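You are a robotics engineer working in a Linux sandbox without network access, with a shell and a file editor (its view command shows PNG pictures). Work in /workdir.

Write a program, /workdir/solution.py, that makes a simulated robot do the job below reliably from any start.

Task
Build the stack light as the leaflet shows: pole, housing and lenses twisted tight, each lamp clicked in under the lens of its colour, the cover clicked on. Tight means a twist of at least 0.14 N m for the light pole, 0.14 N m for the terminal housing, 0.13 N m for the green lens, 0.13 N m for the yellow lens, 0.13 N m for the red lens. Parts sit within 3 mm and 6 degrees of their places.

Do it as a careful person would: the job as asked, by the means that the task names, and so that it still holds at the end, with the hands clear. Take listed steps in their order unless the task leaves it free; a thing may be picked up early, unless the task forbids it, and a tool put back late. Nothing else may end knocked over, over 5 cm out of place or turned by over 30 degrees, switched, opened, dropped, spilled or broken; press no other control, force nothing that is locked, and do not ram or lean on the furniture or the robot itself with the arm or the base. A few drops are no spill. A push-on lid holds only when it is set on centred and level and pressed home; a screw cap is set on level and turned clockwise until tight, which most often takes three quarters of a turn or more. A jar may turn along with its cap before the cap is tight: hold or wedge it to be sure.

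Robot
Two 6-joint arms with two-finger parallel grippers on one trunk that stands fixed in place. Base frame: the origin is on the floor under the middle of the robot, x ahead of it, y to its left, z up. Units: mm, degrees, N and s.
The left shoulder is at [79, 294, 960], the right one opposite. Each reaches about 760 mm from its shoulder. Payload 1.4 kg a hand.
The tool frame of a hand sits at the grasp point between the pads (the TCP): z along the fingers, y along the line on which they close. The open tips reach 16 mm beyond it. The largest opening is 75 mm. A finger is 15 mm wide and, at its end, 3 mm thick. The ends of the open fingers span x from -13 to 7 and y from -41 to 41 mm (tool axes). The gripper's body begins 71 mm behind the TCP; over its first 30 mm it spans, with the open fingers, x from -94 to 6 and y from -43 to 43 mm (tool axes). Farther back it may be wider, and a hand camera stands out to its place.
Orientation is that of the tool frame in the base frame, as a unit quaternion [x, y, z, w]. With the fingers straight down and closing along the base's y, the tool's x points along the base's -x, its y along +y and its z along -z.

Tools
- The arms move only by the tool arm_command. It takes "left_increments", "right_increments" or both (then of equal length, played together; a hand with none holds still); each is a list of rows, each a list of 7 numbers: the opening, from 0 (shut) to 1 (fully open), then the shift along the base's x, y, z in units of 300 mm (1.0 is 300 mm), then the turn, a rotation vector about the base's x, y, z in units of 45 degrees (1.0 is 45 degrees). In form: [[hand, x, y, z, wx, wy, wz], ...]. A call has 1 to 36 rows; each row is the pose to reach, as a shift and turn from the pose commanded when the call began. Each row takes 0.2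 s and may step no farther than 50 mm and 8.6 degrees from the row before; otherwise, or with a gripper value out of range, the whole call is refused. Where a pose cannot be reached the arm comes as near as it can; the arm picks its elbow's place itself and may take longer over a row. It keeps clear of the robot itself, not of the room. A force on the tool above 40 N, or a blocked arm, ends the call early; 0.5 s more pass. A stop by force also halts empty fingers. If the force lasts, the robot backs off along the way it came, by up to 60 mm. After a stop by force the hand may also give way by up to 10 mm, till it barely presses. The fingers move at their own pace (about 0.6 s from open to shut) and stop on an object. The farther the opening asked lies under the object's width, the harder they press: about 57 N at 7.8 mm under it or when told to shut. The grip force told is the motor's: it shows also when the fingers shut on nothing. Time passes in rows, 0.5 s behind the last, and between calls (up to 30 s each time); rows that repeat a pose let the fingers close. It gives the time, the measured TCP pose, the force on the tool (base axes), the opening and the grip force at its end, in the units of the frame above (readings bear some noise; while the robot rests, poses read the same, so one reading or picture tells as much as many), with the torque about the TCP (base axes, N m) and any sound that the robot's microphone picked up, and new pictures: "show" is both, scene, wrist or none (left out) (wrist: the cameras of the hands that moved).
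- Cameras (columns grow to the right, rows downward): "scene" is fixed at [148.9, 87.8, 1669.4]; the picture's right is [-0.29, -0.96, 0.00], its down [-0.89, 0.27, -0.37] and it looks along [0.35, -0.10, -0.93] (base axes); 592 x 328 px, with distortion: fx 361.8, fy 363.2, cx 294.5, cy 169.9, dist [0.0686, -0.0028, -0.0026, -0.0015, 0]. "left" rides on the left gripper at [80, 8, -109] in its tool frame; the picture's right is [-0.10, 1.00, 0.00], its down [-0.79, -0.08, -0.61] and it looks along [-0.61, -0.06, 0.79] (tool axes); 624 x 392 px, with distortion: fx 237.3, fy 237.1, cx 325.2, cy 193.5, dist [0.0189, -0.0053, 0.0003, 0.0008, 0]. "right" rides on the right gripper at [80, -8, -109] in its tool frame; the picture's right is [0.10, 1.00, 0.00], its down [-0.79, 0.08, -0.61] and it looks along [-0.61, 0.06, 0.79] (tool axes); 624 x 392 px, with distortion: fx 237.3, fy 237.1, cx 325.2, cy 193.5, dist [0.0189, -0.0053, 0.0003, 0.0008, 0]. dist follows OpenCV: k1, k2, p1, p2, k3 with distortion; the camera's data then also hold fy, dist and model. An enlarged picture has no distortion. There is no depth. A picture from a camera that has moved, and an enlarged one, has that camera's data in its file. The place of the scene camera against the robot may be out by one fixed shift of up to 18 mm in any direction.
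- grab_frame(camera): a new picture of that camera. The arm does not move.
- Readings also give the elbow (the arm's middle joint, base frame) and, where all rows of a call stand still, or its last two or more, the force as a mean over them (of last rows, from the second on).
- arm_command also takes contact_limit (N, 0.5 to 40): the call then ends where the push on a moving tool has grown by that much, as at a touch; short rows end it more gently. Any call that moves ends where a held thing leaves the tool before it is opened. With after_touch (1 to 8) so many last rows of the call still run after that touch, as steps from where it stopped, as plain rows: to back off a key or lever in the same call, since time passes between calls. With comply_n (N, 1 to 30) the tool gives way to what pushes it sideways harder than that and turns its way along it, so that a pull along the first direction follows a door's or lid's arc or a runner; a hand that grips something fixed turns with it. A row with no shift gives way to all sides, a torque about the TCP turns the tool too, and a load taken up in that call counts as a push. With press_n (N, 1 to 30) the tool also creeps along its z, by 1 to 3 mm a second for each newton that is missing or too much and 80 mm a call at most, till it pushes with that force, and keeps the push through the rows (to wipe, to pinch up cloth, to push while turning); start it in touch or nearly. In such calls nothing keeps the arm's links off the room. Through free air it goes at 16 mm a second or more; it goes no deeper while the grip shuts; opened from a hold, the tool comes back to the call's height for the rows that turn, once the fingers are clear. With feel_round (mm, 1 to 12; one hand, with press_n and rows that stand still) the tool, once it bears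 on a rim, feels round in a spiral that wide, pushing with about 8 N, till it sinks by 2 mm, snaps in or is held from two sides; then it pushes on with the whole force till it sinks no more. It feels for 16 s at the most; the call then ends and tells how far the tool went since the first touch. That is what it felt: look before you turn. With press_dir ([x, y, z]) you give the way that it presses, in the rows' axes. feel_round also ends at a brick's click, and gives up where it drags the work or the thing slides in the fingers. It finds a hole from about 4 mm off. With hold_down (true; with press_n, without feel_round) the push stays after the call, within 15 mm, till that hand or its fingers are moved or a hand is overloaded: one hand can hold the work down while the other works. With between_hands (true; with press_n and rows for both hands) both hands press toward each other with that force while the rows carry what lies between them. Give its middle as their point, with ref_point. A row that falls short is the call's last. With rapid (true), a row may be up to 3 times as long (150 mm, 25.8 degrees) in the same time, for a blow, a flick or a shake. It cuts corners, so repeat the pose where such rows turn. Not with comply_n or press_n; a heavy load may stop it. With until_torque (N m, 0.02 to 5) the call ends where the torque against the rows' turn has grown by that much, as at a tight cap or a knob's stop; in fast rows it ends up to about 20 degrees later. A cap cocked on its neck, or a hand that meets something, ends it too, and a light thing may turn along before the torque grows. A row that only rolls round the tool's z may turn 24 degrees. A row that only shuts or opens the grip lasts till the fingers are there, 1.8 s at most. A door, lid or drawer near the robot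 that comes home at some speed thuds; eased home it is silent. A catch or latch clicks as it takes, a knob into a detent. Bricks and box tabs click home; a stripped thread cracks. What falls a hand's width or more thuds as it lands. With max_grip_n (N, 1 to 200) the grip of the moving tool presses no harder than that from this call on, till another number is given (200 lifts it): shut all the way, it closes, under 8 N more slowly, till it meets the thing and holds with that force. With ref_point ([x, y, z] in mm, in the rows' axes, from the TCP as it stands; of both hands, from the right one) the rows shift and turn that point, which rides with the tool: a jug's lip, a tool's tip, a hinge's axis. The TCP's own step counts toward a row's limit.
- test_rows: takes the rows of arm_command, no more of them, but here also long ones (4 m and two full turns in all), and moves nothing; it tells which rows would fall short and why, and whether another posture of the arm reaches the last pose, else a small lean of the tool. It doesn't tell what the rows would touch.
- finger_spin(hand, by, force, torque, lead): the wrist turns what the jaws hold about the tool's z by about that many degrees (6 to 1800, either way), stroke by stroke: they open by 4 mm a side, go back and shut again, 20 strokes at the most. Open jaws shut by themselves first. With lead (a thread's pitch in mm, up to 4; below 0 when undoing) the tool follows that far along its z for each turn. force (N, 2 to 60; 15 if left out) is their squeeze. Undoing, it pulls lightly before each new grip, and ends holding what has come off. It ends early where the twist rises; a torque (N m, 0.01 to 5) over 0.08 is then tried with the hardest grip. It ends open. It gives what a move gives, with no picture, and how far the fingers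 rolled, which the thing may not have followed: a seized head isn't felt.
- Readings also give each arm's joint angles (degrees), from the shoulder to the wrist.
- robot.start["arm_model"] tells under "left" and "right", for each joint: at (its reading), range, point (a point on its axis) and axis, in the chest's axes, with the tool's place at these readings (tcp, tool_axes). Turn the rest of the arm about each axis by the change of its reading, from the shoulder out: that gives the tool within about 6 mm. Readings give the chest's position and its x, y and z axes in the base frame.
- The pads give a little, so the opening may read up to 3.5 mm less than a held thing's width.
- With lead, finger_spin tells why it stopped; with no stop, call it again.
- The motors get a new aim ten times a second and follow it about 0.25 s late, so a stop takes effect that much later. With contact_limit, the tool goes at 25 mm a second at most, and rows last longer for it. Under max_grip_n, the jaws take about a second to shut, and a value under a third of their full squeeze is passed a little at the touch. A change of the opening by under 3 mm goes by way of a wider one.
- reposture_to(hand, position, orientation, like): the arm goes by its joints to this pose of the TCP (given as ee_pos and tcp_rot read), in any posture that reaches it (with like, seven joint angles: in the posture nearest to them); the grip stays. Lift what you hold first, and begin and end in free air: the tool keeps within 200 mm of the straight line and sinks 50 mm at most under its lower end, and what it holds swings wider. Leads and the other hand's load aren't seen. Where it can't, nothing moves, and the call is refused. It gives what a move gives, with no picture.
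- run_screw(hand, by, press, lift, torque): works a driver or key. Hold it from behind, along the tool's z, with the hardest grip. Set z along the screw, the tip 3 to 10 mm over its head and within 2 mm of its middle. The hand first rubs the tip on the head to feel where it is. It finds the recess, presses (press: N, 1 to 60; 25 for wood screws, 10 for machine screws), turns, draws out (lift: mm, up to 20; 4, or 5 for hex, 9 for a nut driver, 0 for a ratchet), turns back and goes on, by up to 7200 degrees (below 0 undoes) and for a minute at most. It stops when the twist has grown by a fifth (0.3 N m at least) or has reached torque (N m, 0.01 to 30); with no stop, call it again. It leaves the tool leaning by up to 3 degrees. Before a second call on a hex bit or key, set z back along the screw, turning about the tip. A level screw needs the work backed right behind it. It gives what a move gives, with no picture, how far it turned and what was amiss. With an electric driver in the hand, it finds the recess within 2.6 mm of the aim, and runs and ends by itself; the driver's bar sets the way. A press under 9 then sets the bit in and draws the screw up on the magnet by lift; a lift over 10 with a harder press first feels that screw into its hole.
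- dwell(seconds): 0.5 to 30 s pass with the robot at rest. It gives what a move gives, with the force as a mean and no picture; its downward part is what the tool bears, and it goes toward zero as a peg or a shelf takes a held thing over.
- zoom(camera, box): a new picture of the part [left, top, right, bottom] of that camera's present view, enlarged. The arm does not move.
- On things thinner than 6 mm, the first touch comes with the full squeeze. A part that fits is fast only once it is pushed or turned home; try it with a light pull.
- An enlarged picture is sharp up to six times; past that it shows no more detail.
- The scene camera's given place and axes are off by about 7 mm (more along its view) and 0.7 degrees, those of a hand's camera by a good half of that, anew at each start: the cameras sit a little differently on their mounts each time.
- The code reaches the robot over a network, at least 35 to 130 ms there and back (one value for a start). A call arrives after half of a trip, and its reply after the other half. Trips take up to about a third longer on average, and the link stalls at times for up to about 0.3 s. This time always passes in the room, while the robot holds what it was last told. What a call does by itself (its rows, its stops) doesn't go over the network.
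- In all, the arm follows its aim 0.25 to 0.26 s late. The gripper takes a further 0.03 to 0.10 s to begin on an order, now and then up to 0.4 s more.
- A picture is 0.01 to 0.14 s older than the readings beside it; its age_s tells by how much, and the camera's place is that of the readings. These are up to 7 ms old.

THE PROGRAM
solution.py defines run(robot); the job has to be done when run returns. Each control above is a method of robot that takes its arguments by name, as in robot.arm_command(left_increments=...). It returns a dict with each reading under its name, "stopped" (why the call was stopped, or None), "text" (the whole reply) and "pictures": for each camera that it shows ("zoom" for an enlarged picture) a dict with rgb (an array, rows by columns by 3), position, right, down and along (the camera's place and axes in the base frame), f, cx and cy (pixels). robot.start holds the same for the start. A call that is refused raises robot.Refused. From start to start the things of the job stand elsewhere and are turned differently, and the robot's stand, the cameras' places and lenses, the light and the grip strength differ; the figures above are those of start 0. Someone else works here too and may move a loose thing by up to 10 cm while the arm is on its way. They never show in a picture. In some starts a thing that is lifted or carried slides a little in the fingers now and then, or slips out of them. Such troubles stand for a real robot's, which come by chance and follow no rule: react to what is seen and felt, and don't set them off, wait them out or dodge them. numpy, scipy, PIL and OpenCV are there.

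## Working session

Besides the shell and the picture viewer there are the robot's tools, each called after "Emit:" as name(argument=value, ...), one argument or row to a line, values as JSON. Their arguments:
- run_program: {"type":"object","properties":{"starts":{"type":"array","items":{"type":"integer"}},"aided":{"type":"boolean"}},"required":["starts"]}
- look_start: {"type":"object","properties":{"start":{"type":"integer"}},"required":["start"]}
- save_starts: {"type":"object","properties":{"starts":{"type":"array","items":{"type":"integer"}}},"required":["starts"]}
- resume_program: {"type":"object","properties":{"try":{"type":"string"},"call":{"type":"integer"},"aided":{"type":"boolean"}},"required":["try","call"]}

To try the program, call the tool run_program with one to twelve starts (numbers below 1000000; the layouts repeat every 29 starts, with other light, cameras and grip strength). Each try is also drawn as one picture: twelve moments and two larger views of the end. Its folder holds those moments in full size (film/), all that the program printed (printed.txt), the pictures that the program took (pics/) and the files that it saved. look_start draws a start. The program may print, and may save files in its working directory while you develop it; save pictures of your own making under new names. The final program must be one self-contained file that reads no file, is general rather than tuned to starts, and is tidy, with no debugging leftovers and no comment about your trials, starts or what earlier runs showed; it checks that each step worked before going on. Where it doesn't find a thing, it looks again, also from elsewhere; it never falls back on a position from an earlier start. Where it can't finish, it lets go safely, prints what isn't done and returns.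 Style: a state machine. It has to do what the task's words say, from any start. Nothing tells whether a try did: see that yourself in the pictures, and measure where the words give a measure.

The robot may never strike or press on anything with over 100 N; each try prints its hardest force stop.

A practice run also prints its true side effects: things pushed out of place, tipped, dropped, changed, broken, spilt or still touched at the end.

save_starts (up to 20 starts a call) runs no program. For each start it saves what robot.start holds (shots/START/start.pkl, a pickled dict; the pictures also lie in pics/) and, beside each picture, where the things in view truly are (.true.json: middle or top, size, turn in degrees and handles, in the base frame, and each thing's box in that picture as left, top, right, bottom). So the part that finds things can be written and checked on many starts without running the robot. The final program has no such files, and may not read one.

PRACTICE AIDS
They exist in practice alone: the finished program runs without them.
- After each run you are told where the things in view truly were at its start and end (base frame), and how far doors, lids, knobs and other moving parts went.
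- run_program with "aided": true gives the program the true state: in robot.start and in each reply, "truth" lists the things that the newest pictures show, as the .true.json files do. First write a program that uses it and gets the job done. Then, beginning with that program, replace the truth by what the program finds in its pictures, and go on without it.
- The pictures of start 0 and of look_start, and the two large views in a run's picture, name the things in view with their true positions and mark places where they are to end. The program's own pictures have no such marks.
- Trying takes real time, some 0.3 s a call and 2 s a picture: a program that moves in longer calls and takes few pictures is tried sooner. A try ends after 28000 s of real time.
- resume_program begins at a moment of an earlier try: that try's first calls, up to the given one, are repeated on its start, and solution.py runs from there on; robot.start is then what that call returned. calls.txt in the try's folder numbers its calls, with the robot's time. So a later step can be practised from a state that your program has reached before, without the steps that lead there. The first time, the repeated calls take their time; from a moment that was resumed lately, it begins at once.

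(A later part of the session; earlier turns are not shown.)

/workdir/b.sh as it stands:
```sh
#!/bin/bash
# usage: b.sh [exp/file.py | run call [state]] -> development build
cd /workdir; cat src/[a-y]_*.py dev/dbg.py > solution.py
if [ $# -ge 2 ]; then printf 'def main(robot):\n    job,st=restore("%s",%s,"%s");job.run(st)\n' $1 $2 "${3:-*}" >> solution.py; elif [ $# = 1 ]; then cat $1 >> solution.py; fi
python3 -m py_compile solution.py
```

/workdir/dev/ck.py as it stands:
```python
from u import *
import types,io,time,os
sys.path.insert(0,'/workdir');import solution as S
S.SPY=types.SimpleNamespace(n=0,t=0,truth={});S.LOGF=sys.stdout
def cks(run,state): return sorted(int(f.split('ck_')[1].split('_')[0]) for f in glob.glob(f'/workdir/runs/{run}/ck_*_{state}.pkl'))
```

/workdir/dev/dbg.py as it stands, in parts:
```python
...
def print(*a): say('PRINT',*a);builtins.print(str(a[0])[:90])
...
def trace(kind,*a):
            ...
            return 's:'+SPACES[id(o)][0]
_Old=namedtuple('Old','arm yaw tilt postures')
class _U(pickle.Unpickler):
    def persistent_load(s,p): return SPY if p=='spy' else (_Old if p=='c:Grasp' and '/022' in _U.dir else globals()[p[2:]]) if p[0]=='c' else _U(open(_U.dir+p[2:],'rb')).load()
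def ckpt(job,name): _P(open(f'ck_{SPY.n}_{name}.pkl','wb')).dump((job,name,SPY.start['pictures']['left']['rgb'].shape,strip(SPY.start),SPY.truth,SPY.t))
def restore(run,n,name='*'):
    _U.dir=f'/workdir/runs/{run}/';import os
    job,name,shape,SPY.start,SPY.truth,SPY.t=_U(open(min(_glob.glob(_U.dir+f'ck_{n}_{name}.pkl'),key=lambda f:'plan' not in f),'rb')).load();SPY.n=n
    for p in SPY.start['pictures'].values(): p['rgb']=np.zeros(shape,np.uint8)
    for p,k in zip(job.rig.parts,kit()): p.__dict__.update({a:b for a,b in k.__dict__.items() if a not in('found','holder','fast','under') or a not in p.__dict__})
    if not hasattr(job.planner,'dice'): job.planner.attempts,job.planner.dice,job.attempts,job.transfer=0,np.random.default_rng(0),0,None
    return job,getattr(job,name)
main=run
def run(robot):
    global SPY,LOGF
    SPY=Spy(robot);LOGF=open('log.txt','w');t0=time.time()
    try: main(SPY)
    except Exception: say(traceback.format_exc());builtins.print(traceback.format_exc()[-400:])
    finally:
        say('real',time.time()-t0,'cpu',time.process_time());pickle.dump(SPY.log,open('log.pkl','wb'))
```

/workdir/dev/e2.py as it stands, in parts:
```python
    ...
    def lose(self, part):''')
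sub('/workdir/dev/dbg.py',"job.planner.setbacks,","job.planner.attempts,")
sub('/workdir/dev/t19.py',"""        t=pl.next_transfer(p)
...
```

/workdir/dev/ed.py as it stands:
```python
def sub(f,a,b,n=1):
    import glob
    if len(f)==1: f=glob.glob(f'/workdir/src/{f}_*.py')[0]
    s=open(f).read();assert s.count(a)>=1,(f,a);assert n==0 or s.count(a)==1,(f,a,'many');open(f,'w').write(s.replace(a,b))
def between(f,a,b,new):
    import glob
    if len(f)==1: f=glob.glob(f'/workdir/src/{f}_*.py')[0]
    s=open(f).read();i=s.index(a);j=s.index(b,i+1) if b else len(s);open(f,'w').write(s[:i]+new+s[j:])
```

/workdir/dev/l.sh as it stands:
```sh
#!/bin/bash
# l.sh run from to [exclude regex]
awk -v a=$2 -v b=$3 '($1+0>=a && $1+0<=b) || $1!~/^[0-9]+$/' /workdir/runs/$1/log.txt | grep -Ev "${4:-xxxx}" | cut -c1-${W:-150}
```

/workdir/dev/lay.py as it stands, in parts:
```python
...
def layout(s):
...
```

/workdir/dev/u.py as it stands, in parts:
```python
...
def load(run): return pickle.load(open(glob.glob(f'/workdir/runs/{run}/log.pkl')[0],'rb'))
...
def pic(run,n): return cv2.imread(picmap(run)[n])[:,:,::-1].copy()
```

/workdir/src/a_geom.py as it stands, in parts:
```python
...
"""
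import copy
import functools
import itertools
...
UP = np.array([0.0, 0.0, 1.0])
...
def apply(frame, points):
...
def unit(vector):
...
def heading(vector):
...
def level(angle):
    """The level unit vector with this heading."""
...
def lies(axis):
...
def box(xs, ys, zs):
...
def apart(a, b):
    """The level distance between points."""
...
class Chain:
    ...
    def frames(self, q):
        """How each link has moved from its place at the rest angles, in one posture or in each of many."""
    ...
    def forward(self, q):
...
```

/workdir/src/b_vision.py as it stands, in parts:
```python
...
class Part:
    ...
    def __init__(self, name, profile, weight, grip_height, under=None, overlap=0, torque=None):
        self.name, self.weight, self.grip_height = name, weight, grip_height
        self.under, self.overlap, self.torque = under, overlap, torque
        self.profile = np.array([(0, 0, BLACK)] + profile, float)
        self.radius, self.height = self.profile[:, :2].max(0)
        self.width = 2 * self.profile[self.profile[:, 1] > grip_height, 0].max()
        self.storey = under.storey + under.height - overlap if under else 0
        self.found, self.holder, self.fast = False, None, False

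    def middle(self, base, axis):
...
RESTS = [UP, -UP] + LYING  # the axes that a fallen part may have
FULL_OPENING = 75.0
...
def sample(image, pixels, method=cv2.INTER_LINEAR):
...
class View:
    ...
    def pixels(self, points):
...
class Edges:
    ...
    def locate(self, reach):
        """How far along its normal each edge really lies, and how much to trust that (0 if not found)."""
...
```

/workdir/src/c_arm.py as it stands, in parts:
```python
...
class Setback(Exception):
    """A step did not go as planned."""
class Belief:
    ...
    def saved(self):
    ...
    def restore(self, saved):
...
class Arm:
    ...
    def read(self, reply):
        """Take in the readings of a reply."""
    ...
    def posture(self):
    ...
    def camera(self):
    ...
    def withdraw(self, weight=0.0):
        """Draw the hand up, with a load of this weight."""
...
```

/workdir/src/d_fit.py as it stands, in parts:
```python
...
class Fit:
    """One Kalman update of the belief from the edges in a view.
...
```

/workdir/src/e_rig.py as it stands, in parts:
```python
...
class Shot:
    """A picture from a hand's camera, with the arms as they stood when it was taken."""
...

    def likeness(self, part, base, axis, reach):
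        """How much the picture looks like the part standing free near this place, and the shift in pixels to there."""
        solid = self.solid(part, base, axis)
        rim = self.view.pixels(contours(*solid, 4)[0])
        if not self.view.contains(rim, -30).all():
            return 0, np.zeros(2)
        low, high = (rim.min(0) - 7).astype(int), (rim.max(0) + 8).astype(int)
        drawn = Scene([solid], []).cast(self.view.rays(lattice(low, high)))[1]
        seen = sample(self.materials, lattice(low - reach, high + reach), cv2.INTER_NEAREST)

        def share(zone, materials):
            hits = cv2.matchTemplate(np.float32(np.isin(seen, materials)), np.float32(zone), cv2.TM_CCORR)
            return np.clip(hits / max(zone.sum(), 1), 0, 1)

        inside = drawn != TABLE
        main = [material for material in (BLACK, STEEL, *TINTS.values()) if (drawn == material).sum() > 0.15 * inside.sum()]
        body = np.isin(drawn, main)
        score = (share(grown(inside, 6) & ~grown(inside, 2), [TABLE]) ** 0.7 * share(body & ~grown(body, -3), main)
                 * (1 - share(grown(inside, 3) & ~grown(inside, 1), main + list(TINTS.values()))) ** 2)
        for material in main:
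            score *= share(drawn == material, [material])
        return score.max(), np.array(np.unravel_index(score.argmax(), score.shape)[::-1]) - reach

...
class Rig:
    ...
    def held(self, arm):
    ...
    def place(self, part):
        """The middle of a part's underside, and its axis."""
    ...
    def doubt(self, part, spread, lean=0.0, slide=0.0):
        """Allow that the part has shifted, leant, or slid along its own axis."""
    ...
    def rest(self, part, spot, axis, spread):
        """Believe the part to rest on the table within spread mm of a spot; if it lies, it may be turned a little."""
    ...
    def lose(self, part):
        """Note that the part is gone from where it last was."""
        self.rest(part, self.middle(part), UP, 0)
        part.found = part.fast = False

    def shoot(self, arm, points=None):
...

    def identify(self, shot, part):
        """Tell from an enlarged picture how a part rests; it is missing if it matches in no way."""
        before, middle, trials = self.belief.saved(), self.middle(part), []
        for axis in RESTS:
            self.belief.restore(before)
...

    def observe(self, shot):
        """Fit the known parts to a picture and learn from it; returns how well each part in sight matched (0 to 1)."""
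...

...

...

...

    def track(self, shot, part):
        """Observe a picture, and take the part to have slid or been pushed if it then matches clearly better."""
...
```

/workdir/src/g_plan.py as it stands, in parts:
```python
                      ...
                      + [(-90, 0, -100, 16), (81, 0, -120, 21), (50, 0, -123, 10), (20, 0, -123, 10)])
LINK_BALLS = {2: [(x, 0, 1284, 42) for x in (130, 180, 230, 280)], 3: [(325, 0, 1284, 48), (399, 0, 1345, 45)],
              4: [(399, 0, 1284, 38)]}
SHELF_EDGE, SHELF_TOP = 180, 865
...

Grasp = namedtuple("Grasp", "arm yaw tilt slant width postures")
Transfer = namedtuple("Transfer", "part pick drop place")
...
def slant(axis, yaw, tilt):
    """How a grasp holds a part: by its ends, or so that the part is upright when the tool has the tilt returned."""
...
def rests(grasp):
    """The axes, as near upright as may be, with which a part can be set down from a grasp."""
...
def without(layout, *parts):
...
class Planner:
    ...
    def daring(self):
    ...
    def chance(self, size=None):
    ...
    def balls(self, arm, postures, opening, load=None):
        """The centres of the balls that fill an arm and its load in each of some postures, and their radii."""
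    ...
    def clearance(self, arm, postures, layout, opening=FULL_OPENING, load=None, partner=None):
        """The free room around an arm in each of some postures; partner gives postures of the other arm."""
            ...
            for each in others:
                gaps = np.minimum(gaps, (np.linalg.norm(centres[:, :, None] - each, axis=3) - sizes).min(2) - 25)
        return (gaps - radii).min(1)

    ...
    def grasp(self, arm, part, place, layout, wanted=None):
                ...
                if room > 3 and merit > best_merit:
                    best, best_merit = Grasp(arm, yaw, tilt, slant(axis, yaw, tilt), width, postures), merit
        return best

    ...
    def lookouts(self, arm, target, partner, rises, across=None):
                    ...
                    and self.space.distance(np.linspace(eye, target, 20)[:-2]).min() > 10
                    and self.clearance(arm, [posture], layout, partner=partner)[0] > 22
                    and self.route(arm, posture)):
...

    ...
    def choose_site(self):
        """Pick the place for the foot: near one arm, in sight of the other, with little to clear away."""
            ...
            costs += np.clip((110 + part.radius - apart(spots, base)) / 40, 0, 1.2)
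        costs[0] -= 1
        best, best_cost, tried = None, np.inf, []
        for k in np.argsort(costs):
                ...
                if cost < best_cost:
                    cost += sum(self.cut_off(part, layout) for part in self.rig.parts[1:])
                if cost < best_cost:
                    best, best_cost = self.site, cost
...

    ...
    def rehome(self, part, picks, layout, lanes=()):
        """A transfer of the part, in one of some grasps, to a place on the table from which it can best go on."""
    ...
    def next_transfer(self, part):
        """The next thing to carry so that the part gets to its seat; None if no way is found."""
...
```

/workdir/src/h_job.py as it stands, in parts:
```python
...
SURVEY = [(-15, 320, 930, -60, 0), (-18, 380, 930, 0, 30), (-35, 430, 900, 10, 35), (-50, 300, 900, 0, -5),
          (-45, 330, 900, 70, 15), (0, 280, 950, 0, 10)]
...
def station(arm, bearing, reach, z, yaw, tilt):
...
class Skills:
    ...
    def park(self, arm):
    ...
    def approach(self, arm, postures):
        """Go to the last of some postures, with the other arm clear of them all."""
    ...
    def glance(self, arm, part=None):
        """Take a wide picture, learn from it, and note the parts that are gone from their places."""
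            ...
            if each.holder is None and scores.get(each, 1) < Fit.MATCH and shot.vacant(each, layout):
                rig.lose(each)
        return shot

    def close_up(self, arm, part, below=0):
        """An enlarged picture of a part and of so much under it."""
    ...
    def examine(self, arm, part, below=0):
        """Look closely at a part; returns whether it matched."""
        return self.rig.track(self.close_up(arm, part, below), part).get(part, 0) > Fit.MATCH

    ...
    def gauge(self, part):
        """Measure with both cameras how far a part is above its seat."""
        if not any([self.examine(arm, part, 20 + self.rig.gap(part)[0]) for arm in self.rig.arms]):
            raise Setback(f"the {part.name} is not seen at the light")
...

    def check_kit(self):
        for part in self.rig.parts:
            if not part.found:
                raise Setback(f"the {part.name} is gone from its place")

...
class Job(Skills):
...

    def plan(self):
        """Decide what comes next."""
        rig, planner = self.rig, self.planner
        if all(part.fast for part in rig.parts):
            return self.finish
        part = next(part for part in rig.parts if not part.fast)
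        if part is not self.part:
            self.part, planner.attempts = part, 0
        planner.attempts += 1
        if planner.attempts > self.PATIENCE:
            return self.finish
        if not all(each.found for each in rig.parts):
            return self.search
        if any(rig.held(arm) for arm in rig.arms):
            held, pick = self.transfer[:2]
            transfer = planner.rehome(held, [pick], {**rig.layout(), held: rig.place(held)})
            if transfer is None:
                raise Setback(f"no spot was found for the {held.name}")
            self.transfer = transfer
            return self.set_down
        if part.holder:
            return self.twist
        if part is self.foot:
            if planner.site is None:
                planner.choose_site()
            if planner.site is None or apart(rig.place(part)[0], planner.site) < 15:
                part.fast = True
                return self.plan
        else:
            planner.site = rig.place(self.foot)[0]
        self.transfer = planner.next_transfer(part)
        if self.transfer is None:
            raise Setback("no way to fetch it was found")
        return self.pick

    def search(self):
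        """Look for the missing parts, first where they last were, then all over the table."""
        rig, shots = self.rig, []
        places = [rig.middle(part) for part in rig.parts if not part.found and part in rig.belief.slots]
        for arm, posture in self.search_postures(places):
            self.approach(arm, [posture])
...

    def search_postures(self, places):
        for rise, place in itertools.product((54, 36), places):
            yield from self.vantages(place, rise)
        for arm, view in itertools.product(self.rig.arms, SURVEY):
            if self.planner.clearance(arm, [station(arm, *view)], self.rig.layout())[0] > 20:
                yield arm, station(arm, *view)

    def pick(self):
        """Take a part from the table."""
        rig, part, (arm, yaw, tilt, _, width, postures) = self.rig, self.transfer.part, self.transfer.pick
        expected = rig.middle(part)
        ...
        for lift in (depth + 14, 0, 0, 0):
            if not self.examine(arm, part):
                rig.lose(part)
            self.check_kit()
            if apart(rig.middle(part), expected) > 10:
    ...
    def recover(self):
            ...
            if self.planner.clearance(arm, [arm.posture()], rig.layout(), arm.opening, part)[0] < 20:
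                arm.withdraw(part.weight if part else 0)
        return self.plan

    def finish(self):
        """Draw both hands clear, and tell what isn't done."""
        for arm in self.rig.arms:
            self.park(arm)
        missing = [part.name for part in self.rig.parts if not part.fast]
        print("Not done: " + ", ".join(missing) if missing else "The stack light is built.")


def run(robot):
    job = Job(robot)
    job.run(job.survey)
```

View /workdir/dev/v.png

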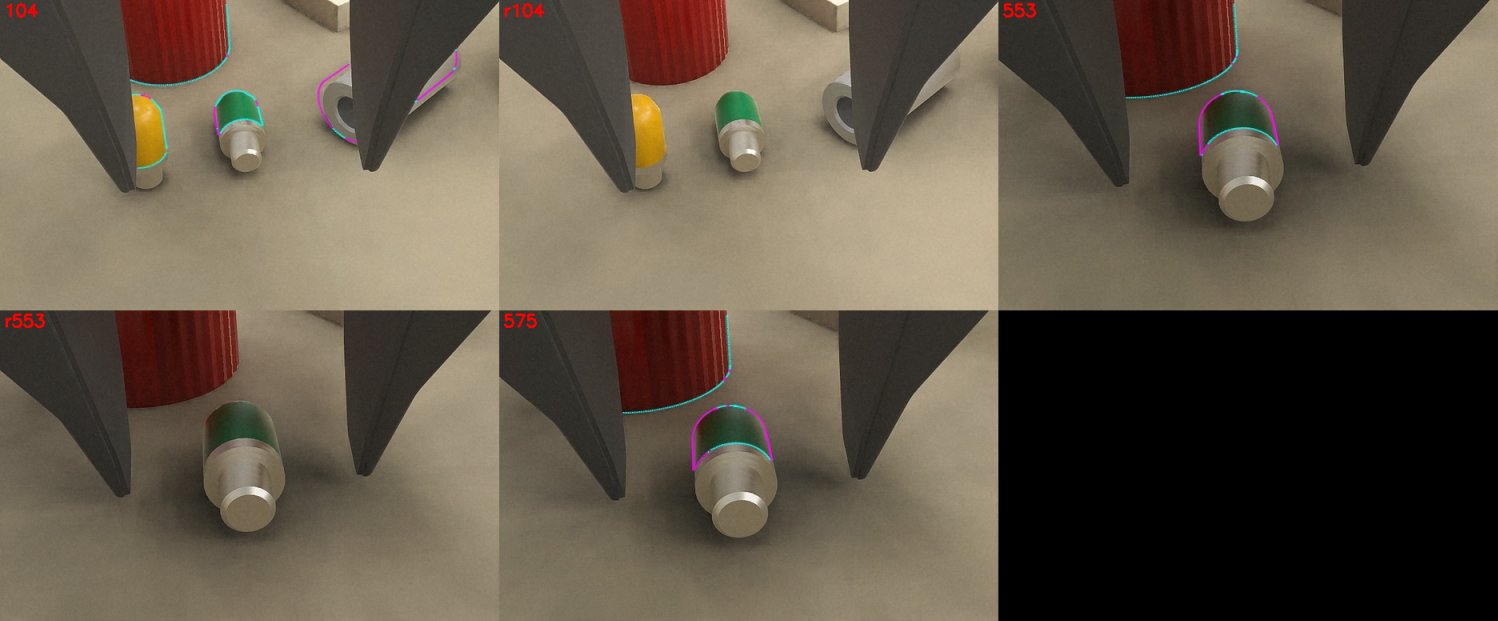

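```bash
cd /workdir/dev && grep -l "meet the" ../runs/*/log.txt | xargs grep -h "meet the" | sed 's/.*(row [0-9]*: //' | cut -c1-45 | sort | uniq -c; python3 - <<'E'
from ck import *
job,st=S.restore('025_start0',908,'recover');rig=job.rig;pl=job.planner
l,r=rig.arms
print(l.chain.points)
def skel(a,q):
    F=a.chain.frames(q);P=[S.apply(F[i],a.chain.points[i]) for i in range(6)]+[a.chain.forward(q)[:3,3]]
    return np.array(P)
L=load('025_start0')
for n in (907,913,921):
  A=skel(l,np.delete(L[n][2]['left_joint angles'],2));B=skel(r,np.delete(L[n][2]['right_joint angles'],2))
  D=[[np.linalg.norm(np.linspace(A[i],A[i+1],30)[:,None]-np.linspace(B[j],B[j+1],30),axis=2).min() for j in range(6)] for i in range(6)]
  print(np.round(np.array(D)[1:3]))
print(A,B)
print(pl.clearance(l,[l.posture()],{},partner=[r.posture()]),pl.clearance(r,[r.posture()],{},partner=[l.posture()]))
E
```

```text
      1 the arm would meet the other arm; short by 10
      1 the arm would meet the other arm; short by 11
      1 the arm would meet the other arm; short by 2.
      1 the arm would meet the other arm; short by 27
      1 the arm would meet the other arm; short by 3.
      3 the arm would meet the other arm; short by 4.
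      1 the arm would meet the other arm; short by 5.
      3 the arm would meet the other arm; short by 6.
     22 the arm would meet the robot's body; short by
[[  60.26  299.89  919.1 ]
 [  80.25  299.85  960.  ]
 [  80.22  299.82 1224.04]
 [ 325.21  299.76 1283.98]
 [ 399.22  299.74 1323.51]
 [ 434.52  299.8  1284.06]]
[[496. 488. 279. 197. 185. 155.]
 [488. 479. 271. 188. 175. 141.]]
[[496. 489. 286. 207. 195. 166.]
 [488. 481. 273. 190. 176. 143.]]
[[496. 489. 285. 206. 194. 165.]
 [488. 480. 272. 189. 176. 142.]]
[[  60.26  299.89  919.1 ]
 [  76.59  288.37  960.  ]
 [ 267.12  154.42 1084.39]
 [ 473.4     9.38 1089.44]
 [ 526.97  -28.3  1036.98]
 [ 508.54  -15.65  989.  ]
 [ 516.74  -23.35  851.27]] [[  60.14 -300.11  919.1 ]
 [  70.93 -283.31  960.  ]
 [  58.48 -302.68 1223.  ]
 [ 195.39  -91.1  1210.9 ]
 [ 237.87  -25.48 1180.72]
 [ 235.75  -32.25 1128.27]
 [ 270.71    7.32 1000.48]]
[20.07] [20.07]
```

```bash
cd /workdir/dev && python3 - <<'E'
from ck import *
import re
job,st=S.restore('025_start0',908,'recover');rig=job.rig;pl=job.planner
l,r=rig.arms
for a in rig.arms: rig.belief.mean[rig.belief.slots[a.hand,'stand']]=0
S.LINK_BALLS[2]=[(x,0,1284,42) for x in (130,180,230,280)]+[(80,0,1224,45)]
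def gap(rep):
    a,ra=pl.balls(l,[np.delete(rep['left_joint angles'],2)],75);b,rb=pl.balls(r,[np.delete(rep['right_joint angles'],2)],75)
    D=np.linalg.norm(a[0][:,None]-b[0],axis=2)-ra[:,None]-rb;i,j=np.unravel_index(D.argmin(),D.shape);return round(D.min()),i,j
for d in sorted(glob.glob('/workdir/runs/0[12]*')):
    run=d.split('/')[-1]
    try: L=load(run)
    except Exception: continue
    ev=[(n,gap(v[2])) for n,v in L.items() if v[2] and 'meet the other' in v[2]['text']]
    body=[n for n,v in L.items() if v[2] and "meet the robot" in v[2]['text']]
    gs=sorted(set(gap(v[2]) for n,v in L.items() if v[2] and v[0]=='arm_command' and 'meet the' not in v[2]['text']))
    if ev or body or (gs and gs[0][0]<70): print(run,ev[:3],body[:3],gs[:2])
print(len(S.HAND_BALLS),len(S.FINGER_BALLS))
E
```

```text
Traceback (most recent call last):
  File "<stdin>", line 14, in <module>
AttributeError: 'list' object has no attribute 'items'
```

```bash
cd /workdir/dev && cat > t20.py <<'E'
from ck import *
import re
job,st=S.restore('025_start0',908,'recover');rig=job.rig;pl=job.planner
l,r=rig.arms
for a in rig.arms: rig.belief.mean[rig.belief.slots[a.hand,'stand']]=0
S.LINK_BALLS[2]=[(x,0,1284,42) for x in (130,180,230,280)]+[(80,0,1224,45)]
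def gap(rep):
    a,ra=pl.balls(l,[np.delete(rep['left_joint angles'],2)],75);b,rb=pl.balls(r,[np.delete(rep['right_joint angles'],2)],75)
    D=np.linalg.norm(a[0][:,None]-b[0],axis=2)-ra[:,None]-rb;i,j=np.unravel_index(D.argmin(),D.shape);return round(D.min()),i,j
for d in sorted(glob.glob('/workdir/runs/'+sys.argv[1]+'*')):
    run=d.split('/')[-1]
    try: L=load(run);L.items()
    except Exception: continue
    ev=[(n,gap(v[2])) for n,v in L.items() if v[2] and 'meet the other' in v[2]['text']]
    body=[n for n,v in L.items() if v[2] and "meet the robot" in v[2]['text']]
    gs=sorted(set(gap(v[2]) for n,v in L.items() if v[2] and v[0]=='arm_command' and 'meet the' not in v[2]['text']))
    if ev or body or (gs and gs[0][0]<70): print(run,ev[:3],body[:3],gs[:2])
print(len(S.HAND_BALLS),len(S.FINGER_BALLS))
E
python3 t20.py 0; grep -l "meet the other" ../runs/*/log.txt
```

```text
020_start0 [] [] [(56, 3, 0), (69, 58, 0)]
020_start28 [] [] [(39, 1, 3), (40, 1, 3)]
022_start0 [] [] [(43, 53, 0), (44, 53, 0)]
022_start1 [] [] [(54, 58, 3), (57, 58, 3)]
022_start2 [] [] [(50, 0, 0), (51, 0, 0)]
022_start3 [] [] [(49, 58, 0), (50, 58, 0)]
022_start4 [] [] [(39, 58, 2), (42, 0, 57)]
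022_start5 [] [] [(42, 0, 15), (43, 57, 3)]
022_start6 [] [] [(35, 55, 0), (35, 57, 0)]
022_start7 [] [69, 97, 144] [(39, 0, 57), (125, 0, 55)]
022_start8 [] [] [(49, 59, 3), (52, 59, 3)]
022_start9 [] [] [(39, 58, 57), (43, 58, 57)]
025_start0 [(907, (41, 53, 0)), (909, (41, 53, 0)), (911, (41, 53, 0))] [] [(38, 55, 58), (39, 54, 51)]
22 15
../runs/013_start0/log.txt
../runs/025_start0/log.txt
```

```bash
cd /workdir/dev && python3 - <<'E'
from u import *
for d in sorted(glob.glob('/workdir/runs/0[12]*')):
    run=d.split('/')[-1]
    try: L=load(run);L.items()
    except Exception: continue
    last={};out=[]
    for n,v in L.items():
        r=v[2]
        if not r: continue
        if 'left_ee_pos' in r: ee=np.array([r['left_ee_pos'],r['right_ee_pos']]);op=[r['left_grip_force'],r['right_grip_force']];t=r['time']
        for k in last:
            if max(op)>5 and np.linalg.norm(ee[int(np.argmax(op))]-last[k][0])<60: last[k][2]=True
        for th in r.get('truth',[]):
            c=np.array(th.get('centre',th.get('top',[0,0,0])));k=th['name']
            if k in last and not last[k][2] and np.linalg.norm(c-last[k][0])>15: out.append(f"{k} {last[k][1]}-{n} t={t:.0f} d={np.linalg.norm(c-last[k][0]):.0f}")
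            last[k]=[c,n,k in last and last[k][2] and max(op)>5]
    if out: print(run,len(L),out[:4])
E
```

```text
020_start0 166 ['guard post 12-12 t=22 d=69', 'guard post 12-13 t=26 d=69', 'guard post 13-13 t=26 d=69', 'guard post 13-14 t=26 d=69']
020_start28 716 ['guard post 0-0 t=0 d=68', 'guard post 0-0 t=0 d=69', 'guard post 0-1 t=3 d=69', 'guard post 1-1 t=3 d=68']
020_start3 43 ['guard post 0-0 t=0 d=69', 'guard post 0-0 t=0 d=68', 'guard post 0-1 t=2 d=137', 'guard post 1-1 t=2 d=69']
021_start3 43 ['guard post 0-0 t=51 d=69', 'guard post 0-0 t=51 d=68']
022_start0 726 ['guard post 12-12 t=24 d=69', 'guard post 12-13 t=28 d=69', 'guard post 13-13 t=28 d=69', 'guard post 13-14 t=28 d=69']
022_start1 168 ['guard post 0-0 t=0 d=68', 'guard post 0-0 t=0 d=68', 'guard post 0-1 t=3 d=136', 'guard post 1-1 t=3 d=68']
022_start2 756 ['guard post 0-0 t=0 d=68', 'guard post 0-0 t=0 d=67', 'guard post 0-1 t=4 d=67', 'guard post 1-1 t=4 d=67']
022_start3 804 ['guard post 0-0 t=0 d=69', 'guard post 0-0 t=0 d=68', 'guard post 0-1 t=3 d=137', 'guard post 1-1 t=3 d=69']
022_start4 813 ['guard post 0-0 t=0 d=69', 'guard post 0-0 t=0 d=68', 'guard post 0-1 t=3 d=137', 'guard post 1-1 t=3 d=69']
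022_start5 468 ['cross rail 0-0 t=0 d=75', 'guard post 0-0 t=0 d=68', 'guard post 0-0 t=0 d=68', 'guard post 1-1 t=3 d=68']
022_start6 758 ['guard post 0-0 t=0 d=68', 'guard post 0-0 t=0 d=68', 'guard post 0-1 t=3 d=136', 'guard post 1-1 t=3 d=68']
022_start7 246 ['guard post 0-0 t=0 d=68', 'guard post 0-1 t=3 d=68', 'guard post 1-1 t=3 d=68', 'guard post 1-2 t=6 d=68']
022_start8 826 ['guard post 0-0 t=0 d=68', 'guard post 1-1 t=3 d=68', 'guard post 1-2 t=6 d=68', 'guard post 2-2 t=6 d=68']
022_start9 669 ['guard post 4-4 t=10 d=68', 'guard post 4-5 t=14 d=68', 'guard post 5-5 t=14 d=68', 'guard post 5-12 t=24 d=68']
025_start0 2136 ['guard post 68-68 t=134 d=69', 'guard post 68-69 t=142 d=69', 'guard post 69-69 t=142 d=69', 'guard post 69-69 t=142 d=68']
```

```bash
cd /workdir/dev && cat > t21.py <<'E'
from u import *
for d in sorted(glob.glob('/workdir/runs/'+sys.argv[1]+'*')):
    run=d.split('/')[-1]
    try: L=load(run);L.items()
    except Exception: continue
    last={};out=[]
    for n,v in L.items():
        r=v[2]
        if not r: continue
        if 'left_ee_pos' in r: ee=np.array([r['left_ee_pos'],r['right_ee_pos']]);op=[r['left_grip_force'],r['right_grip_force']];t=r['time']
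        for k in last:
            if max(op)>5 and np.linalg.norm(ee[int(np.argmax(op))]-last[k][0])<60: last[k][2]=True
        for th in r.get('truth',[]):
            c=np.array(th.get('centre',th.get('top',[0,0,0])));k=th['name']
            if k.split()[0] not in('light','terminal','green','yellow','red','top'): continue
            if k in last and not last[k][2] and np.linalg.norm(c-last[k][0])>15: out.append(f"{k} {last[k][1]}-{n} t={t:.0f} d={np.linalg.norm(c-last[k][0]):.0f}")
            last[k]=[c,n,k in last and last[k][2] and max(op)>5]
    if out: print(run,len(L),out[:4])
E
python3 t21.py 0
```

```text
020_start0 166 ['terminal housing 153-154 t=322 d=58', 'terminal housing 154-155 t=322 d=26']
022_start5 468 ['light foot 33-34 t=88 d=58']
022_start6 758 ['light foot 56-57 t=159 d=62']
022_start8 826 ['terminal housing 30-31 t=82 d=57']
```

```bash
cd /workdir/dev && for r in 022_start5 022_start6 022_start8; do echo $r; W=130 ./l.sh $r 0 66 "obs|settle|pickmiss|claim|clasp|inhand|plan|gauge|trim|recover"; done; python3 ev.py 022 | grep -E "gone|moved|==" | cut -c1-110
```

```text
022_start5
0 0s STATE survey F  
30 56s STATE pick F F left t25 [375. 240. 740.] F2 P2 H1 g1 G1 y1 Y1 r1 R2 C1
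35 88s PRINT pick (light foot): the light foot is gone from its place
35 88s STATE search F  F?[434.0, 131.0, 754.0]t0 P1 H1 g1 G1 y1 Y1 r1 R2 C1
42 103s STATE pick F F left t25 [375. 240. 740.] F2 P2 H1 g1 G1 y1 Y2 r1 R2 C2
54 124s STATE set_down F  F2 P2 H1 g1 G1 y1 Y1 r1 R2 C2
65 142s STATE pick P P left t33 None F2 P2 H1 g1 G1 y1 Y2 r2 R2 C2
022_start6
0 0s STATE survey F  
30 55s STATE pick F F left t25 [285. 120. 740.] F4 P5 H5 g5 G4 y5 Y4 r4 R4 C5
32 85s PRINT pick (light foot): the light pole is gone from its place
32 85s STATE search F  F5 P?[415.0, -50.0, 769.0]t0 H5 g5 G4 y5 Y4 r4 R4 C5
37 100s STATE pick F F left t25 [285. 120. 740.] F5 P5 H5 g5 G4 y5 Y4 r4 R4 C5
39 106s PRINT pick (light foot): the light pole is gone from its place
39 106s STATE search F  F5 P?[415.0, -50.0, 769.0]t0 H5 g5 G4 y5 Y4 r4 R4 C5
45 125s STATE pick F F left t25 [285. 120. 740.] F5 P5 H5 g5 G5 y5 Y5 r4 R5 C5
47 131s PRINT pick (light foot): the light pole is gone from its place
47 131s STATE search F  F5 P?[415.0, -50.0, 769.0]t0 H5 g5 G5 y5 Y5 r4 R5 C5
53 150s STATE pick F F left t25 [285. 120. 740.] F5 P5 H5 g5 G5 y5 Y5 r4 R5 C5
58 159s PRINT pick (light foot): the light foot is gone from its place
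58 159s STATE search F  F?[504.0, 7.0, 754.0]t0 P5 H5 g5 G5 y5 Y5 r4 R5 C5
65 175s STATE pick F F left t25 [285. 120. 740.] F5 P5 H5 g5 G5 y6 Y5 r4 R5 C5
022_start8
0 0s STATE survey F  
30 54s STATE pick F H left t25 [285.   0. 740.] F2 P2 H2 g1 G1 y1 Y1 r1 R0 C1
32 82s PRINT pick (light foot): the terminal housing is gone from its place
32 82s STATE search F  F1 P2 H?[434.0, 154.0, 760.0]t0 g1 G1 y1 Y1 r1 R0 C1
37 95s STATE pick F H left t25 [300.   0. 740.] F2 P2 H2 g0 G1 y2 Y1 r1 R1 C2
48 116s STATE set_down F  F2 P2 H3 g1 G1 y2 Y1 r1 R1 C2
59 134s STATE pick F F left t25 [390. 210. 740.] F2 P2 H2 g0 G1 y2 Y1 r2 R1 C2
== 022_start0 725 1477s real 2142.31 cpu 96.99
   561 pick r the red lamp is gone | left x3.8 r0.45 r?[610.0, 109.0, 757.0]t0
== 022_start1 167 386s real 481.91 cpu 51.27
   62 pick P the light pole is gone | left x2.8 P0.01 P?[685.0, 162.0, 769.0]t0
   80 pick P the light pole is gone | left x2.7 P0.23 P?[685.0, 162.0, 769.0]t0
   92 pick P the light pole is gone | left x2.8 P0.05 P?[685.0, 162.0, 769.0]t0
   110 pick P the light pole is gone | left x2.7 P0.05 P?[685.0, 162.0, 769.0]t0
   128 pick P the light pole is gone | left x2.8 P0.01 P?[685.0, 162.0, 769.0]t0
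   143 pick P the light pole is gone | left x2.8 P0.05 P?[685.0, 162.0, 769.0]t0
   158 pick P the light pole is gone | left x2.8 P0.09 P?[685.0, 162.0, 769.0]t0
== 022_start2 755 1481s real 2199.41 cpu 103.45
   574 pick r the red lamp is gone | right x4.3 r0.17 r?[616.0, -199.0, 757.0]t0
== 022_start3 803 1636s real 2365.86 cpu 116.83
   479 pick y the yellow lamp is gone | left x3.9 y0.24 Y0.92 y?[520.0, -38.0, 757.0]t0
== 022_start4 812 1567s real 2333.98 cpu 119.05
   337 pick g the green lamp is gone | left x3.9 g0.52 r0.50 R0.95 g?[345.0, -31.0, 757.0]t0
   401 pick G the green lens is gone | right x1.8 G0.16 G?[684.0, -82.0, 766.0]t0
   416 pick G the green lens is gone | right x1.8 G0.02 G?[684.0, -82.0, 766.0]t0
   425 pick G the green lens is gone | right x1.0 G0.01 G?[684.0, -82.0, 766.0]t0
   432 pick G the green lens is gone | right x2.2 G0.01 G?[684.0, -82.0, 766.0]t0
   542 pick y the yellow lamp is gone | left x3.9 y0.31 C0.80 y?[594.0, 34.0, 757.0]t0
== 022_start5 467 1026s real 1312.86 cpu 156.5
   35 pick F the light foot is gone | left x1.9 F0.01 P0.83 G1.00 r1.00 C1.00 F?[434.0, 131.0, 754.0]t0
   265 pick H the terminal housing is gone | right x3.6 H0.01 H?[274.0, -251.0, 760.0]t180
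   294 pick H the terminal housing is gone | right x3.5 H0.02 H?[274.0, -251.0, 760.0]t180
   323 pick H the terminal housing is gone | right x3.5 H0.02 H?[274.0, -251.0, 760.0]t180
   410 pick H the terminal housing is gone | right x3.5 H0.02 H?[274.0, -251.0, 760.0]t180
   439 pick H the terminal housing is gone | right x3.5 H0.02 H?[274.0, -251.0, 760.0]t180
== 022_start6 757 1511s real 2253.01 cpu 135.18
   32 pick F the light pole is gone | left x1.0 F0.96 P0.00 y0.93 R0.98 P?[415.0, -50.0, 769.0]t0
   39 pick F the light pole is gone | left x1.0 F0.96 P0.08 y0.98 R0.99 P?[415.0, -50.0, 769.0]t0
   47 pick F the light pole is gone | left x1.0 F0.95 P0.20 y0.94 R0.98 P?[415.0, -50.0, 769.0]t0
   58 pick F the light foot is gone | left x1.7 F0.01 G1.00 R0.98 F?[504.0, 7.0, 754.0]t0
   560 pick r the red lamp is gone | left x4.3 r0.40 r?[346.0, 37.0, 757.0]t0
   571 pick r the red lamp is gone | left x4.2 r0.44 r?[346.0, 37.0, 757.0]t0
== 022_start7 245 460s real 645.0 cpu 55.32
== 022_start8 825 1628s real 2479.91 cpu 122.84
   32 pick F the terminal housing is gone | left x1.0 F0.97 P0.68 H0.00 G0.99 y0.95 Y0.99 r1.00 C1.00 H?[434.0
   492 pick y the yellow lamp is gone | left x3.9 y0.33 r0.94 y?[607.0, 31.0, 757.0]t0
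   500 pick y the yellow lamp is gone | left x1.0 y0.20 r0.03 R0.01 y?[607.0, 31.0, 757.0]t0 r?[677.0, 67.0, 7
   510 pick y the yellow lamp is gone | left x3.8 y0.19 r0.00 y?[607.0, 31.0, 757.0]t0
== 022_start9 668 1278s real 2012.45 cpu 97.59
   488 pick r the red lamp is gone | right x3.9 r0.27 r?[559.0, -119.0, 757.0]t0
```

```bash
cd /workdir/dev && cp -r ../src src025 && python3 - <<'E'
from ed import *
sub('e','''    def likeness(self, part, base, axis, reach):''','''    def hollow(self, top, radius):
        """How many times darker a level face is just inside its far rim than on it, as the wall of a recess is."""
        away = heading(top - self.arm.camera()[:3, 3])
        spokes = np.array([level(away + angle) for angle in range(-45, 46, 3)])
        rings = top + spokes * np.reshape([radius - 2, radius - 6], (2, 1, 1))
        rim, wall = np.median(sample(self.view.rgb, self.pixels(rings)).sum(2), axis=1) + 3
        return rim / wall

    def likeness(self, part, base, axis, reach):''')
between('e','    def identify(self, shot, part):','    def observe(self, shot):','''    def refit(self, shot, part, guesses, spread):
        """Take the guess at a part's spot and axis that suits a picture best; the part is missing if none does."""
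        before, trials = self.belief.saved(), []
        for spot, axis in guesses:
            self.rest(part, spot, axis, spread)
            trials.append((self.observe(shot).get(part, 0), self.belief.saved()))
            self.belief.restore(before)
        score, best = max(trials, key=lambda trial: trial[0])
        trace('refit', np.array([trial[0] for trial in trials]))
        if score > Fit.MATCH:
            self.belief.restore(best)
        else:
            self.lose(part)

    def identify(self, shot, part):
        """Tell from an enlarged picture how a part rests. The cover's outline is alike either way up."""
        self.refit(shot, part, [(self.middle(part), axis) for axis in RESTS], 6)
        if part.found and part is self.parts[-1] and not lies(self.place(part)[1]):
            trace('hollow', shot.hollow(self.middle(part) + UP * part.height / 2, part.radius))
            flipped = shot.hollow(self.middle(part) + UP * part.height / 2, part.radius) > 1.25
            self.rest(part, self.middle(part), -UP if flipped else UP, 2)

''')
sub('e',"        part.found = part.fast = False\n","        part.found = part.fast = part.sought = False\n")
sub('b',"self.found, self.holder, self.fast = False, None, False","self.found = self.sought = self.fast = False\n        self.holder = None")
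sub('h','''                rig.lose(each)
        return shot
''','''                if rig.parts[1].holder is each:
                    spots = rig.middle(each) + box(range(-80, 81, 40), range(-80, 81, 40), [0])
                    rig.refit(shot, each, [(spot, UP) for spot in spots], 12)
                    raise Setback("the light has been moved")
                rig.lose(each)
        return shot
''')
sub('h','''"""Look closely at a part; returns whether it matched."""
        return self.rig.track(self.close_up(arm, part, below), part).get(part, 0) > Fit.MATCH''','''"""Look closely at a part; returns how well it matched."""
        return self.rig.track(self.close_up(arm, part, below), part).get(part, 0)''')
sub('h','if not any([self.examine(arm, part, 20 + self.rig.gap(part)[0]) for arm in self.rig.arms]):','if max(self.examine(arm, part, 20 + self.rig.gap(part)[0]) for arm in self.rig.arms) < Fit.MATCH:')
sub('h','''            if not self.examine(arm, part):
                rig.lose(part)''','''            if self.examine(arm, part) < Fit.MATCH / 2:
                rig.lose(part)''')
sub('h','''        if not self.examine(arm, part):
            self.rig.lose(part)
''','''        if self.examine(arm, part) < Fit.MATCH:
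            self.rig.lose(part)
        elif self.planner.daring():
            self.identify(part)
''')
sub('h','''            if not part.found:
                raise Setback(f"the {part.name} is gone''','''            if not (part.found or part.sought):
                raise Setback(f"the {part.name} is gone''')
sub('g','''LINK_BALLS = {2: [(x, 0, 1284, 42) for x in (130, 180, 230, 280)], 3: [(325, 0, 1284, 48), (399, 0, 1345, 45)],
              4: [(399, 0, 1284, 38)]}''','''LINK_BALLS = {2: [(80, 0, 1224, 55)] + [(x, 0, 1284, 42) for x in (130, 180, 230, 280)],
              3: [(325, 0, 1284, 48), (399, 0, 1345, 45)], 4: [(399, 0, 1284, 38)]}''')
sub('g',".min(2) - 25)",".min(2) - 32)")
sub('g',"for part in self.rig.parts[1:])\n","for part in without(layout, foot))\n")
E
cd .. && ./b.sh && cd dev && python3 - <<'E'
from ck import *
# hollow statistic on the cover's pick pictures
import re
for d in sorted(glob.glob('/workdir/runs/022*'))+['/workdir/runs/025_start0']:
    run=d.split('/')[-1];L=load(run);out=[]
    for l in open(d+'/log.txt'):
        if re.match(r'\d+ \d+s STATE pick \w C',l):
            n=int(l.split()[0]);job,st=S.restore(run,n,'pick');rig=job.rig;C=rig.parts[-1];S.LOGF=open('/dev/null','w');S.OUT='/tmp'
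            for k in range(n+1,n+4):
                name,a,r=L[k]
                if 'left_ee_pos' in r:
                    for arm in rig.arms: arm.read(r)
                if r['pictures']:
                    arm=rig.arms[a['camera']=='right'];p=list(r['pictures'].values())[0];shot=S.Shot(arm,{**p,'rgb':pic(run,k)});rig.doubt(C,[2,2,0]);rig.observe(shot)
                    if name=='zoom':
                        top=rig.middle(C)+S.UP*7.5;e=arm.camera()[:3,3]-top;out.append((round(np.degrees(np.arcsin(S.unit(e)[2]))),round(float(shot.hollow(top,25)),2)))
    print(run,out)
E
```

```text
022_start0 [(49, 1.03)]
022_start1 []
022_start2 [(43, 1.02)]
022_start3 [(43, 1.02)]
022_start4 [(43, 0.98)]
022_start5 []
022_start6 [(48, 1.02)]
022_start7 []
022_start8 [(48, 0.99)]
022_start9 [(50, 1.02)]
025_start0 [(32, 0.98), (49, 2.8), (50, 3.9), (50, 3.68), (44, 4.35), (50, 4.2), (50, 3.86), (50, 3.37), (50, 4.27), (50, 4.34), (50, 3.96), (49, 3.58), (56, 3.46)]
```

```bash
cd /workdir/dev && python3 - <<'E'
from ed import *
sub('e',"part.radius) > 1.25","part.radius) > 1.5")
between('h','    def plan(self):','    def search_postures','''    def plan(self):
        """Decide what comes next."""
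        rig, planner = self.rig, self.planner
        part = next((part for part in rig.parts if not part.fast), None)
        if part is None:
            return self.finish
        planner.attempts = planner.attempts + 1 if part is self.part else 1
        self.part, loaded = part, any(rig.held(arm) for arm in rig.arms)
        if planner.attempts > self.PATIENCE:
            return self.put_back if loaded and planner.attempts < 2 * self.PATIENCE else self.finish
        if not all(each.found or each.sought for each in rig.parts):
            return self.search
        if loaded:
            return self.put_back
        if not part.found:
            return self.search
        return self.twist if part.holder else self.fetch

    def fetch(self):
        """Work out what to carry where, so that the next part gets to its place."""
        rig, planner, part = self.rig, self.planner, self.part
        if self.foot.fast or rig.parts[1].holder:
            planner.site = rig.place(self.foot)[0]
        elif planner.site is None or planner.daring() > 2:
            planner.choose_site()
        if part is self.foot and apart(rig.place(part)[0], planner.site) < 15:
            part.fast = True
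            return self.plan
        self.transfer = planner.next_transfer(part)
        if self.transfer is None:
            raise Setback("no way to fetch it was found")
        return self.pick

    def put_back(self):
        """Find a spot for a part that is still in a hand; if there is no better one, where it came from."""
        rig, (part, pick, *_) = self.rig, self.transfer
        self.transfer = (self.planner.rehome(part, [pick], {**rig.layout(), part: rig.place(part)})
                         or Transfer(part, pick, pick, pick.place))
        return self.set_down

    def search(self):
        """Look for the missing parts, first where they last were, then all over the table."""
        rig, shots = self.rig, []
        missing = [part for part in rig.parts if not part.found]
        for arm, posture in self.search_postures([rig.middle(part) for part in missing if part in rig.belief.slots]):
            self.approach(arm, [posture])
            shots.append(self.glance(arm))
            for part in rig.locate(shots, RESTS, 3):
                self.identify(part)
            if all(part.found for part in rig.parts):
                return self.plan
        for part in missing:
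            part.sought = True
        raise Setback("a part was not found")

''')
sub('h','''        for arm, view in itertools.product(self.rig.arms, SURVEY):
            if self.planner.clearance(arm, [station(arm, *view)], self.rig.layout())[0] > 20:
                yield arm, station(arm, *view)
''','''        for arm, (bearing, *view) in itertools.product(self.rig.arms, SURVEY):
            posture = station(arm, bearing + 8 * (self.planner.chance() - self.planner.chance()), *view)
            if self.planner.clearance(arm, [posture], self.rig.layout(), load=self.rig.held(arm))[0] > 20:
                yield arm, posture
''')
sub('h','''                arm.withdraw(part.weight if part else 0)
        return self.plan
''','''                arm.withdraw(part.weight if part else 0)
        if self.planner.daring():
            self.park(rig.arms[self.planner.attempts % 2])
        return self.plan
''')
between('h','    def finish(self):','def run(robot)','''    def finish(self):
        """Tell what isn't done, and draw both hands clear."""
        missing = [part.name for part in self.rig.parts if not part.fast]
        print("Not done: " + ", ".join(missing) if missing else "The stack light is built.")
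        for arm in self.rig.arms * 2:
            with contextlib.suppress(Setback):
                self.park(arm)


''')
sub('a','import copy\n','import contextlib\nimport copy\n')
sub('g','"arm yaw tilt slant width postures"','"arm yaw tilt slant width place postures"')
sub('g','slant(axis, yaw, tilt), width, postures)','slant(axis, yaw, tilt), width, place, postures)')
sub('h','(arm, yaw, tilt, _, width, postures) = self.rig','(arm, yaw, tilt, _, width, _, postures) = self.rig')
sub('g','best, best_cost, tried = None, np.inf, []','best, best_cost, tried = spots[0], np.inf, []')
sub('g','        costs[0] -= 1\n','        costs += self.chance(len(spots))\n        costs[0] -= 1\n')
sub('g','self.clearance(arm, [posture], layout, partner=partner)[0] > 22','self.clearance(arm, [posture], layout, FULL_OPENING, self.rig.held(arm), partner)[0] > 22')
E
python3 - <<'E'
import re
s=open('/workdir/dev/dbg.py').read()
s=s.replace("_Old=namedtuple('Old','arm yaw tilt postures')","class _Old(tuple):\n    def __new__(c,*a): return Grasp(*a) if len(a)==len(Grasp._fields) else tuple.__new__(c,a)")
s=s.replace("_Old if p=='c:Grasp' and '/022' in _U.dir else","_Old if p=='c:Grasp' else").replace("'fast','under')","'fast','under','sought')")
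open('/workdir/dev/dbg.py','w').write(s)
E
cd .. && ./b.sh && cd dev && W=140 ./l.sh 022_start3 636 650 "obs|settle"; W=140 ./l.sh 022_start6 636 650 "obs|settle"; cat lay.py; ls t*.py
```

```text
637 1323s clasp 14.3 16.0
639 1327s STATE set_on r  F1 P1 H1 g10 G1 y5 Y2 r4 R1 C2
642 1331s inhand [11.15  0.04 27.42 -0.41  0.   -0.91]
642 1331s PRINT set_on (red lamp): no view of the light was found
642 1331s STATE recover r  F1 P1 H1 g9 G1 y4 Y1 r2 R1 C2
643 1333s STATE plan r  F1 P1 H1 g9 G1 y4 Y1 r2 R1 C2
643 1333s STATE set_down r  F1 P1 H1 g9 G1 y4 Y1 r2 R1 C2
646 1338s inhand [11.15  0.1  27.56 -0.41 -0.   -0.91]
637 1289s STATE set_on R  F4 P4 H4 g4 G4 y4 Y4 r4 R7 C5
641 1297s inhand [12.88  0.2  30.66 -0.43 -0.   -0.91]
641 1297s PRINT set_on (red lens): no view of the light was found
641 1297s STATE recover R  F5 P5 H5 g5 G5 y5 Y5 r5 R5 C5
642 1299s STATE plan R  F5 P5 H5 g5 G5 y5 Y5 r5 R6 C5
642 1299s STATE set_down R  F5 P5 H5 g5 G5 y5 Y5 r5 R6 C5
645 1303s inhand [12.87  0.22 30.69 -0.43 -0.   -0.91]
import json,glob,numpy as np
TN={'light foot':'foot','light pole':'pole','terminal housing':'housing','top cover':'cover'}
for c in('green','yellow','red'): TN[c+' lens']=c+' lens';TN[c+' lamp insert']=c+' lamp'
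def short(n): return {'foot':'F','pole':'P','housing':'H','cover':'C'}.get(n) or (n[0].upper() if 'lens' in n else n[0])
def layout(s):
    P={};O=[]
    for f in glob.glob(f'/workdir/shots/{s}/pics/*.true.json'):
        for t in json.load(open(f))['things']:
            if t['name'] in TN: P[TN[t['name']]]=t
            elif not any(o['centre']==t['centre'] for o in O): O.append(t)
    return P,O
def dist(p,o):
    a=np.radians(o['yaw']);d=np.array(p[:2])-o['centre'][:2];l=np.array([d@[np.cos(a),np.sin(a)],d@[-np.sin(a),np.cos(a)]])
    sz=np.array([30,209] if 'post' in o['name'] else o['size'][:2])
    return np.linalg.norm(np.maximum(abs(l)-sz/2,0))
if __name__=='__main__':
  for s in range(29):
    P,O=layout(s);out=f'{s:2d} n{len(P)}'
    if 'foot' in P: c=P['foot']['centre'];out+=f" F({c[0]:.0f},{c[1]:.0f})"
    for key in('leaflet','holder','post'):
        ds=[(dist(t['centre'],o)-t['size'][0]/2,short(n)) for n,t in P.items() for o in O if key in o['name']]
        if ds: d=min(ds);out+=f' {key[:4]} {d[1]}{d[0]:.0f}'
    lf=[o for o in O if 'leaflet' in o['name']]
    if lf: out+=f" leafL{dist([60,300],lf[0]):.0f}"
    d=min((np.linalg.norm(np.array(a['centre'][:2])-b['centre'][:2])-a['size'][0]/2-b['size'][0]/2,short(n)+short(m)) for n,a in P.items() for m,b in P.items() if n<m);out+=f' pair {d[1]}{d[0]:.0f} far'
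    for n,t in P.items():
        r=[np.hypot(t['centre'][0]-60,t['centre'][1]-y) for y in(300,-300)]
        if min(r)>620: out+=f" {short(n)}{'LR'[np.argmin(r)]}{min(r):.0f}"
    out+=' near '+' '.join(f"{short(n)}({t['centre'][0]:.0f},{t['centre'][1]:.0f})" for n,t in P.items() if t['centre'][0]<275)
    print(out,set(o['name'] for o in O)-{'guard post','lamp holder','stack light leaflet'} or '')
t1.py
t10.py
t11.py
t12.py
t13.py
t14.py
t15.py
t16.py
t17.py
t18.py
t19.py
t2.py
t20.py
t21.py
t3.py
t4.py
t5.py
t6.py
t7.py
t8.py
t9.py
```

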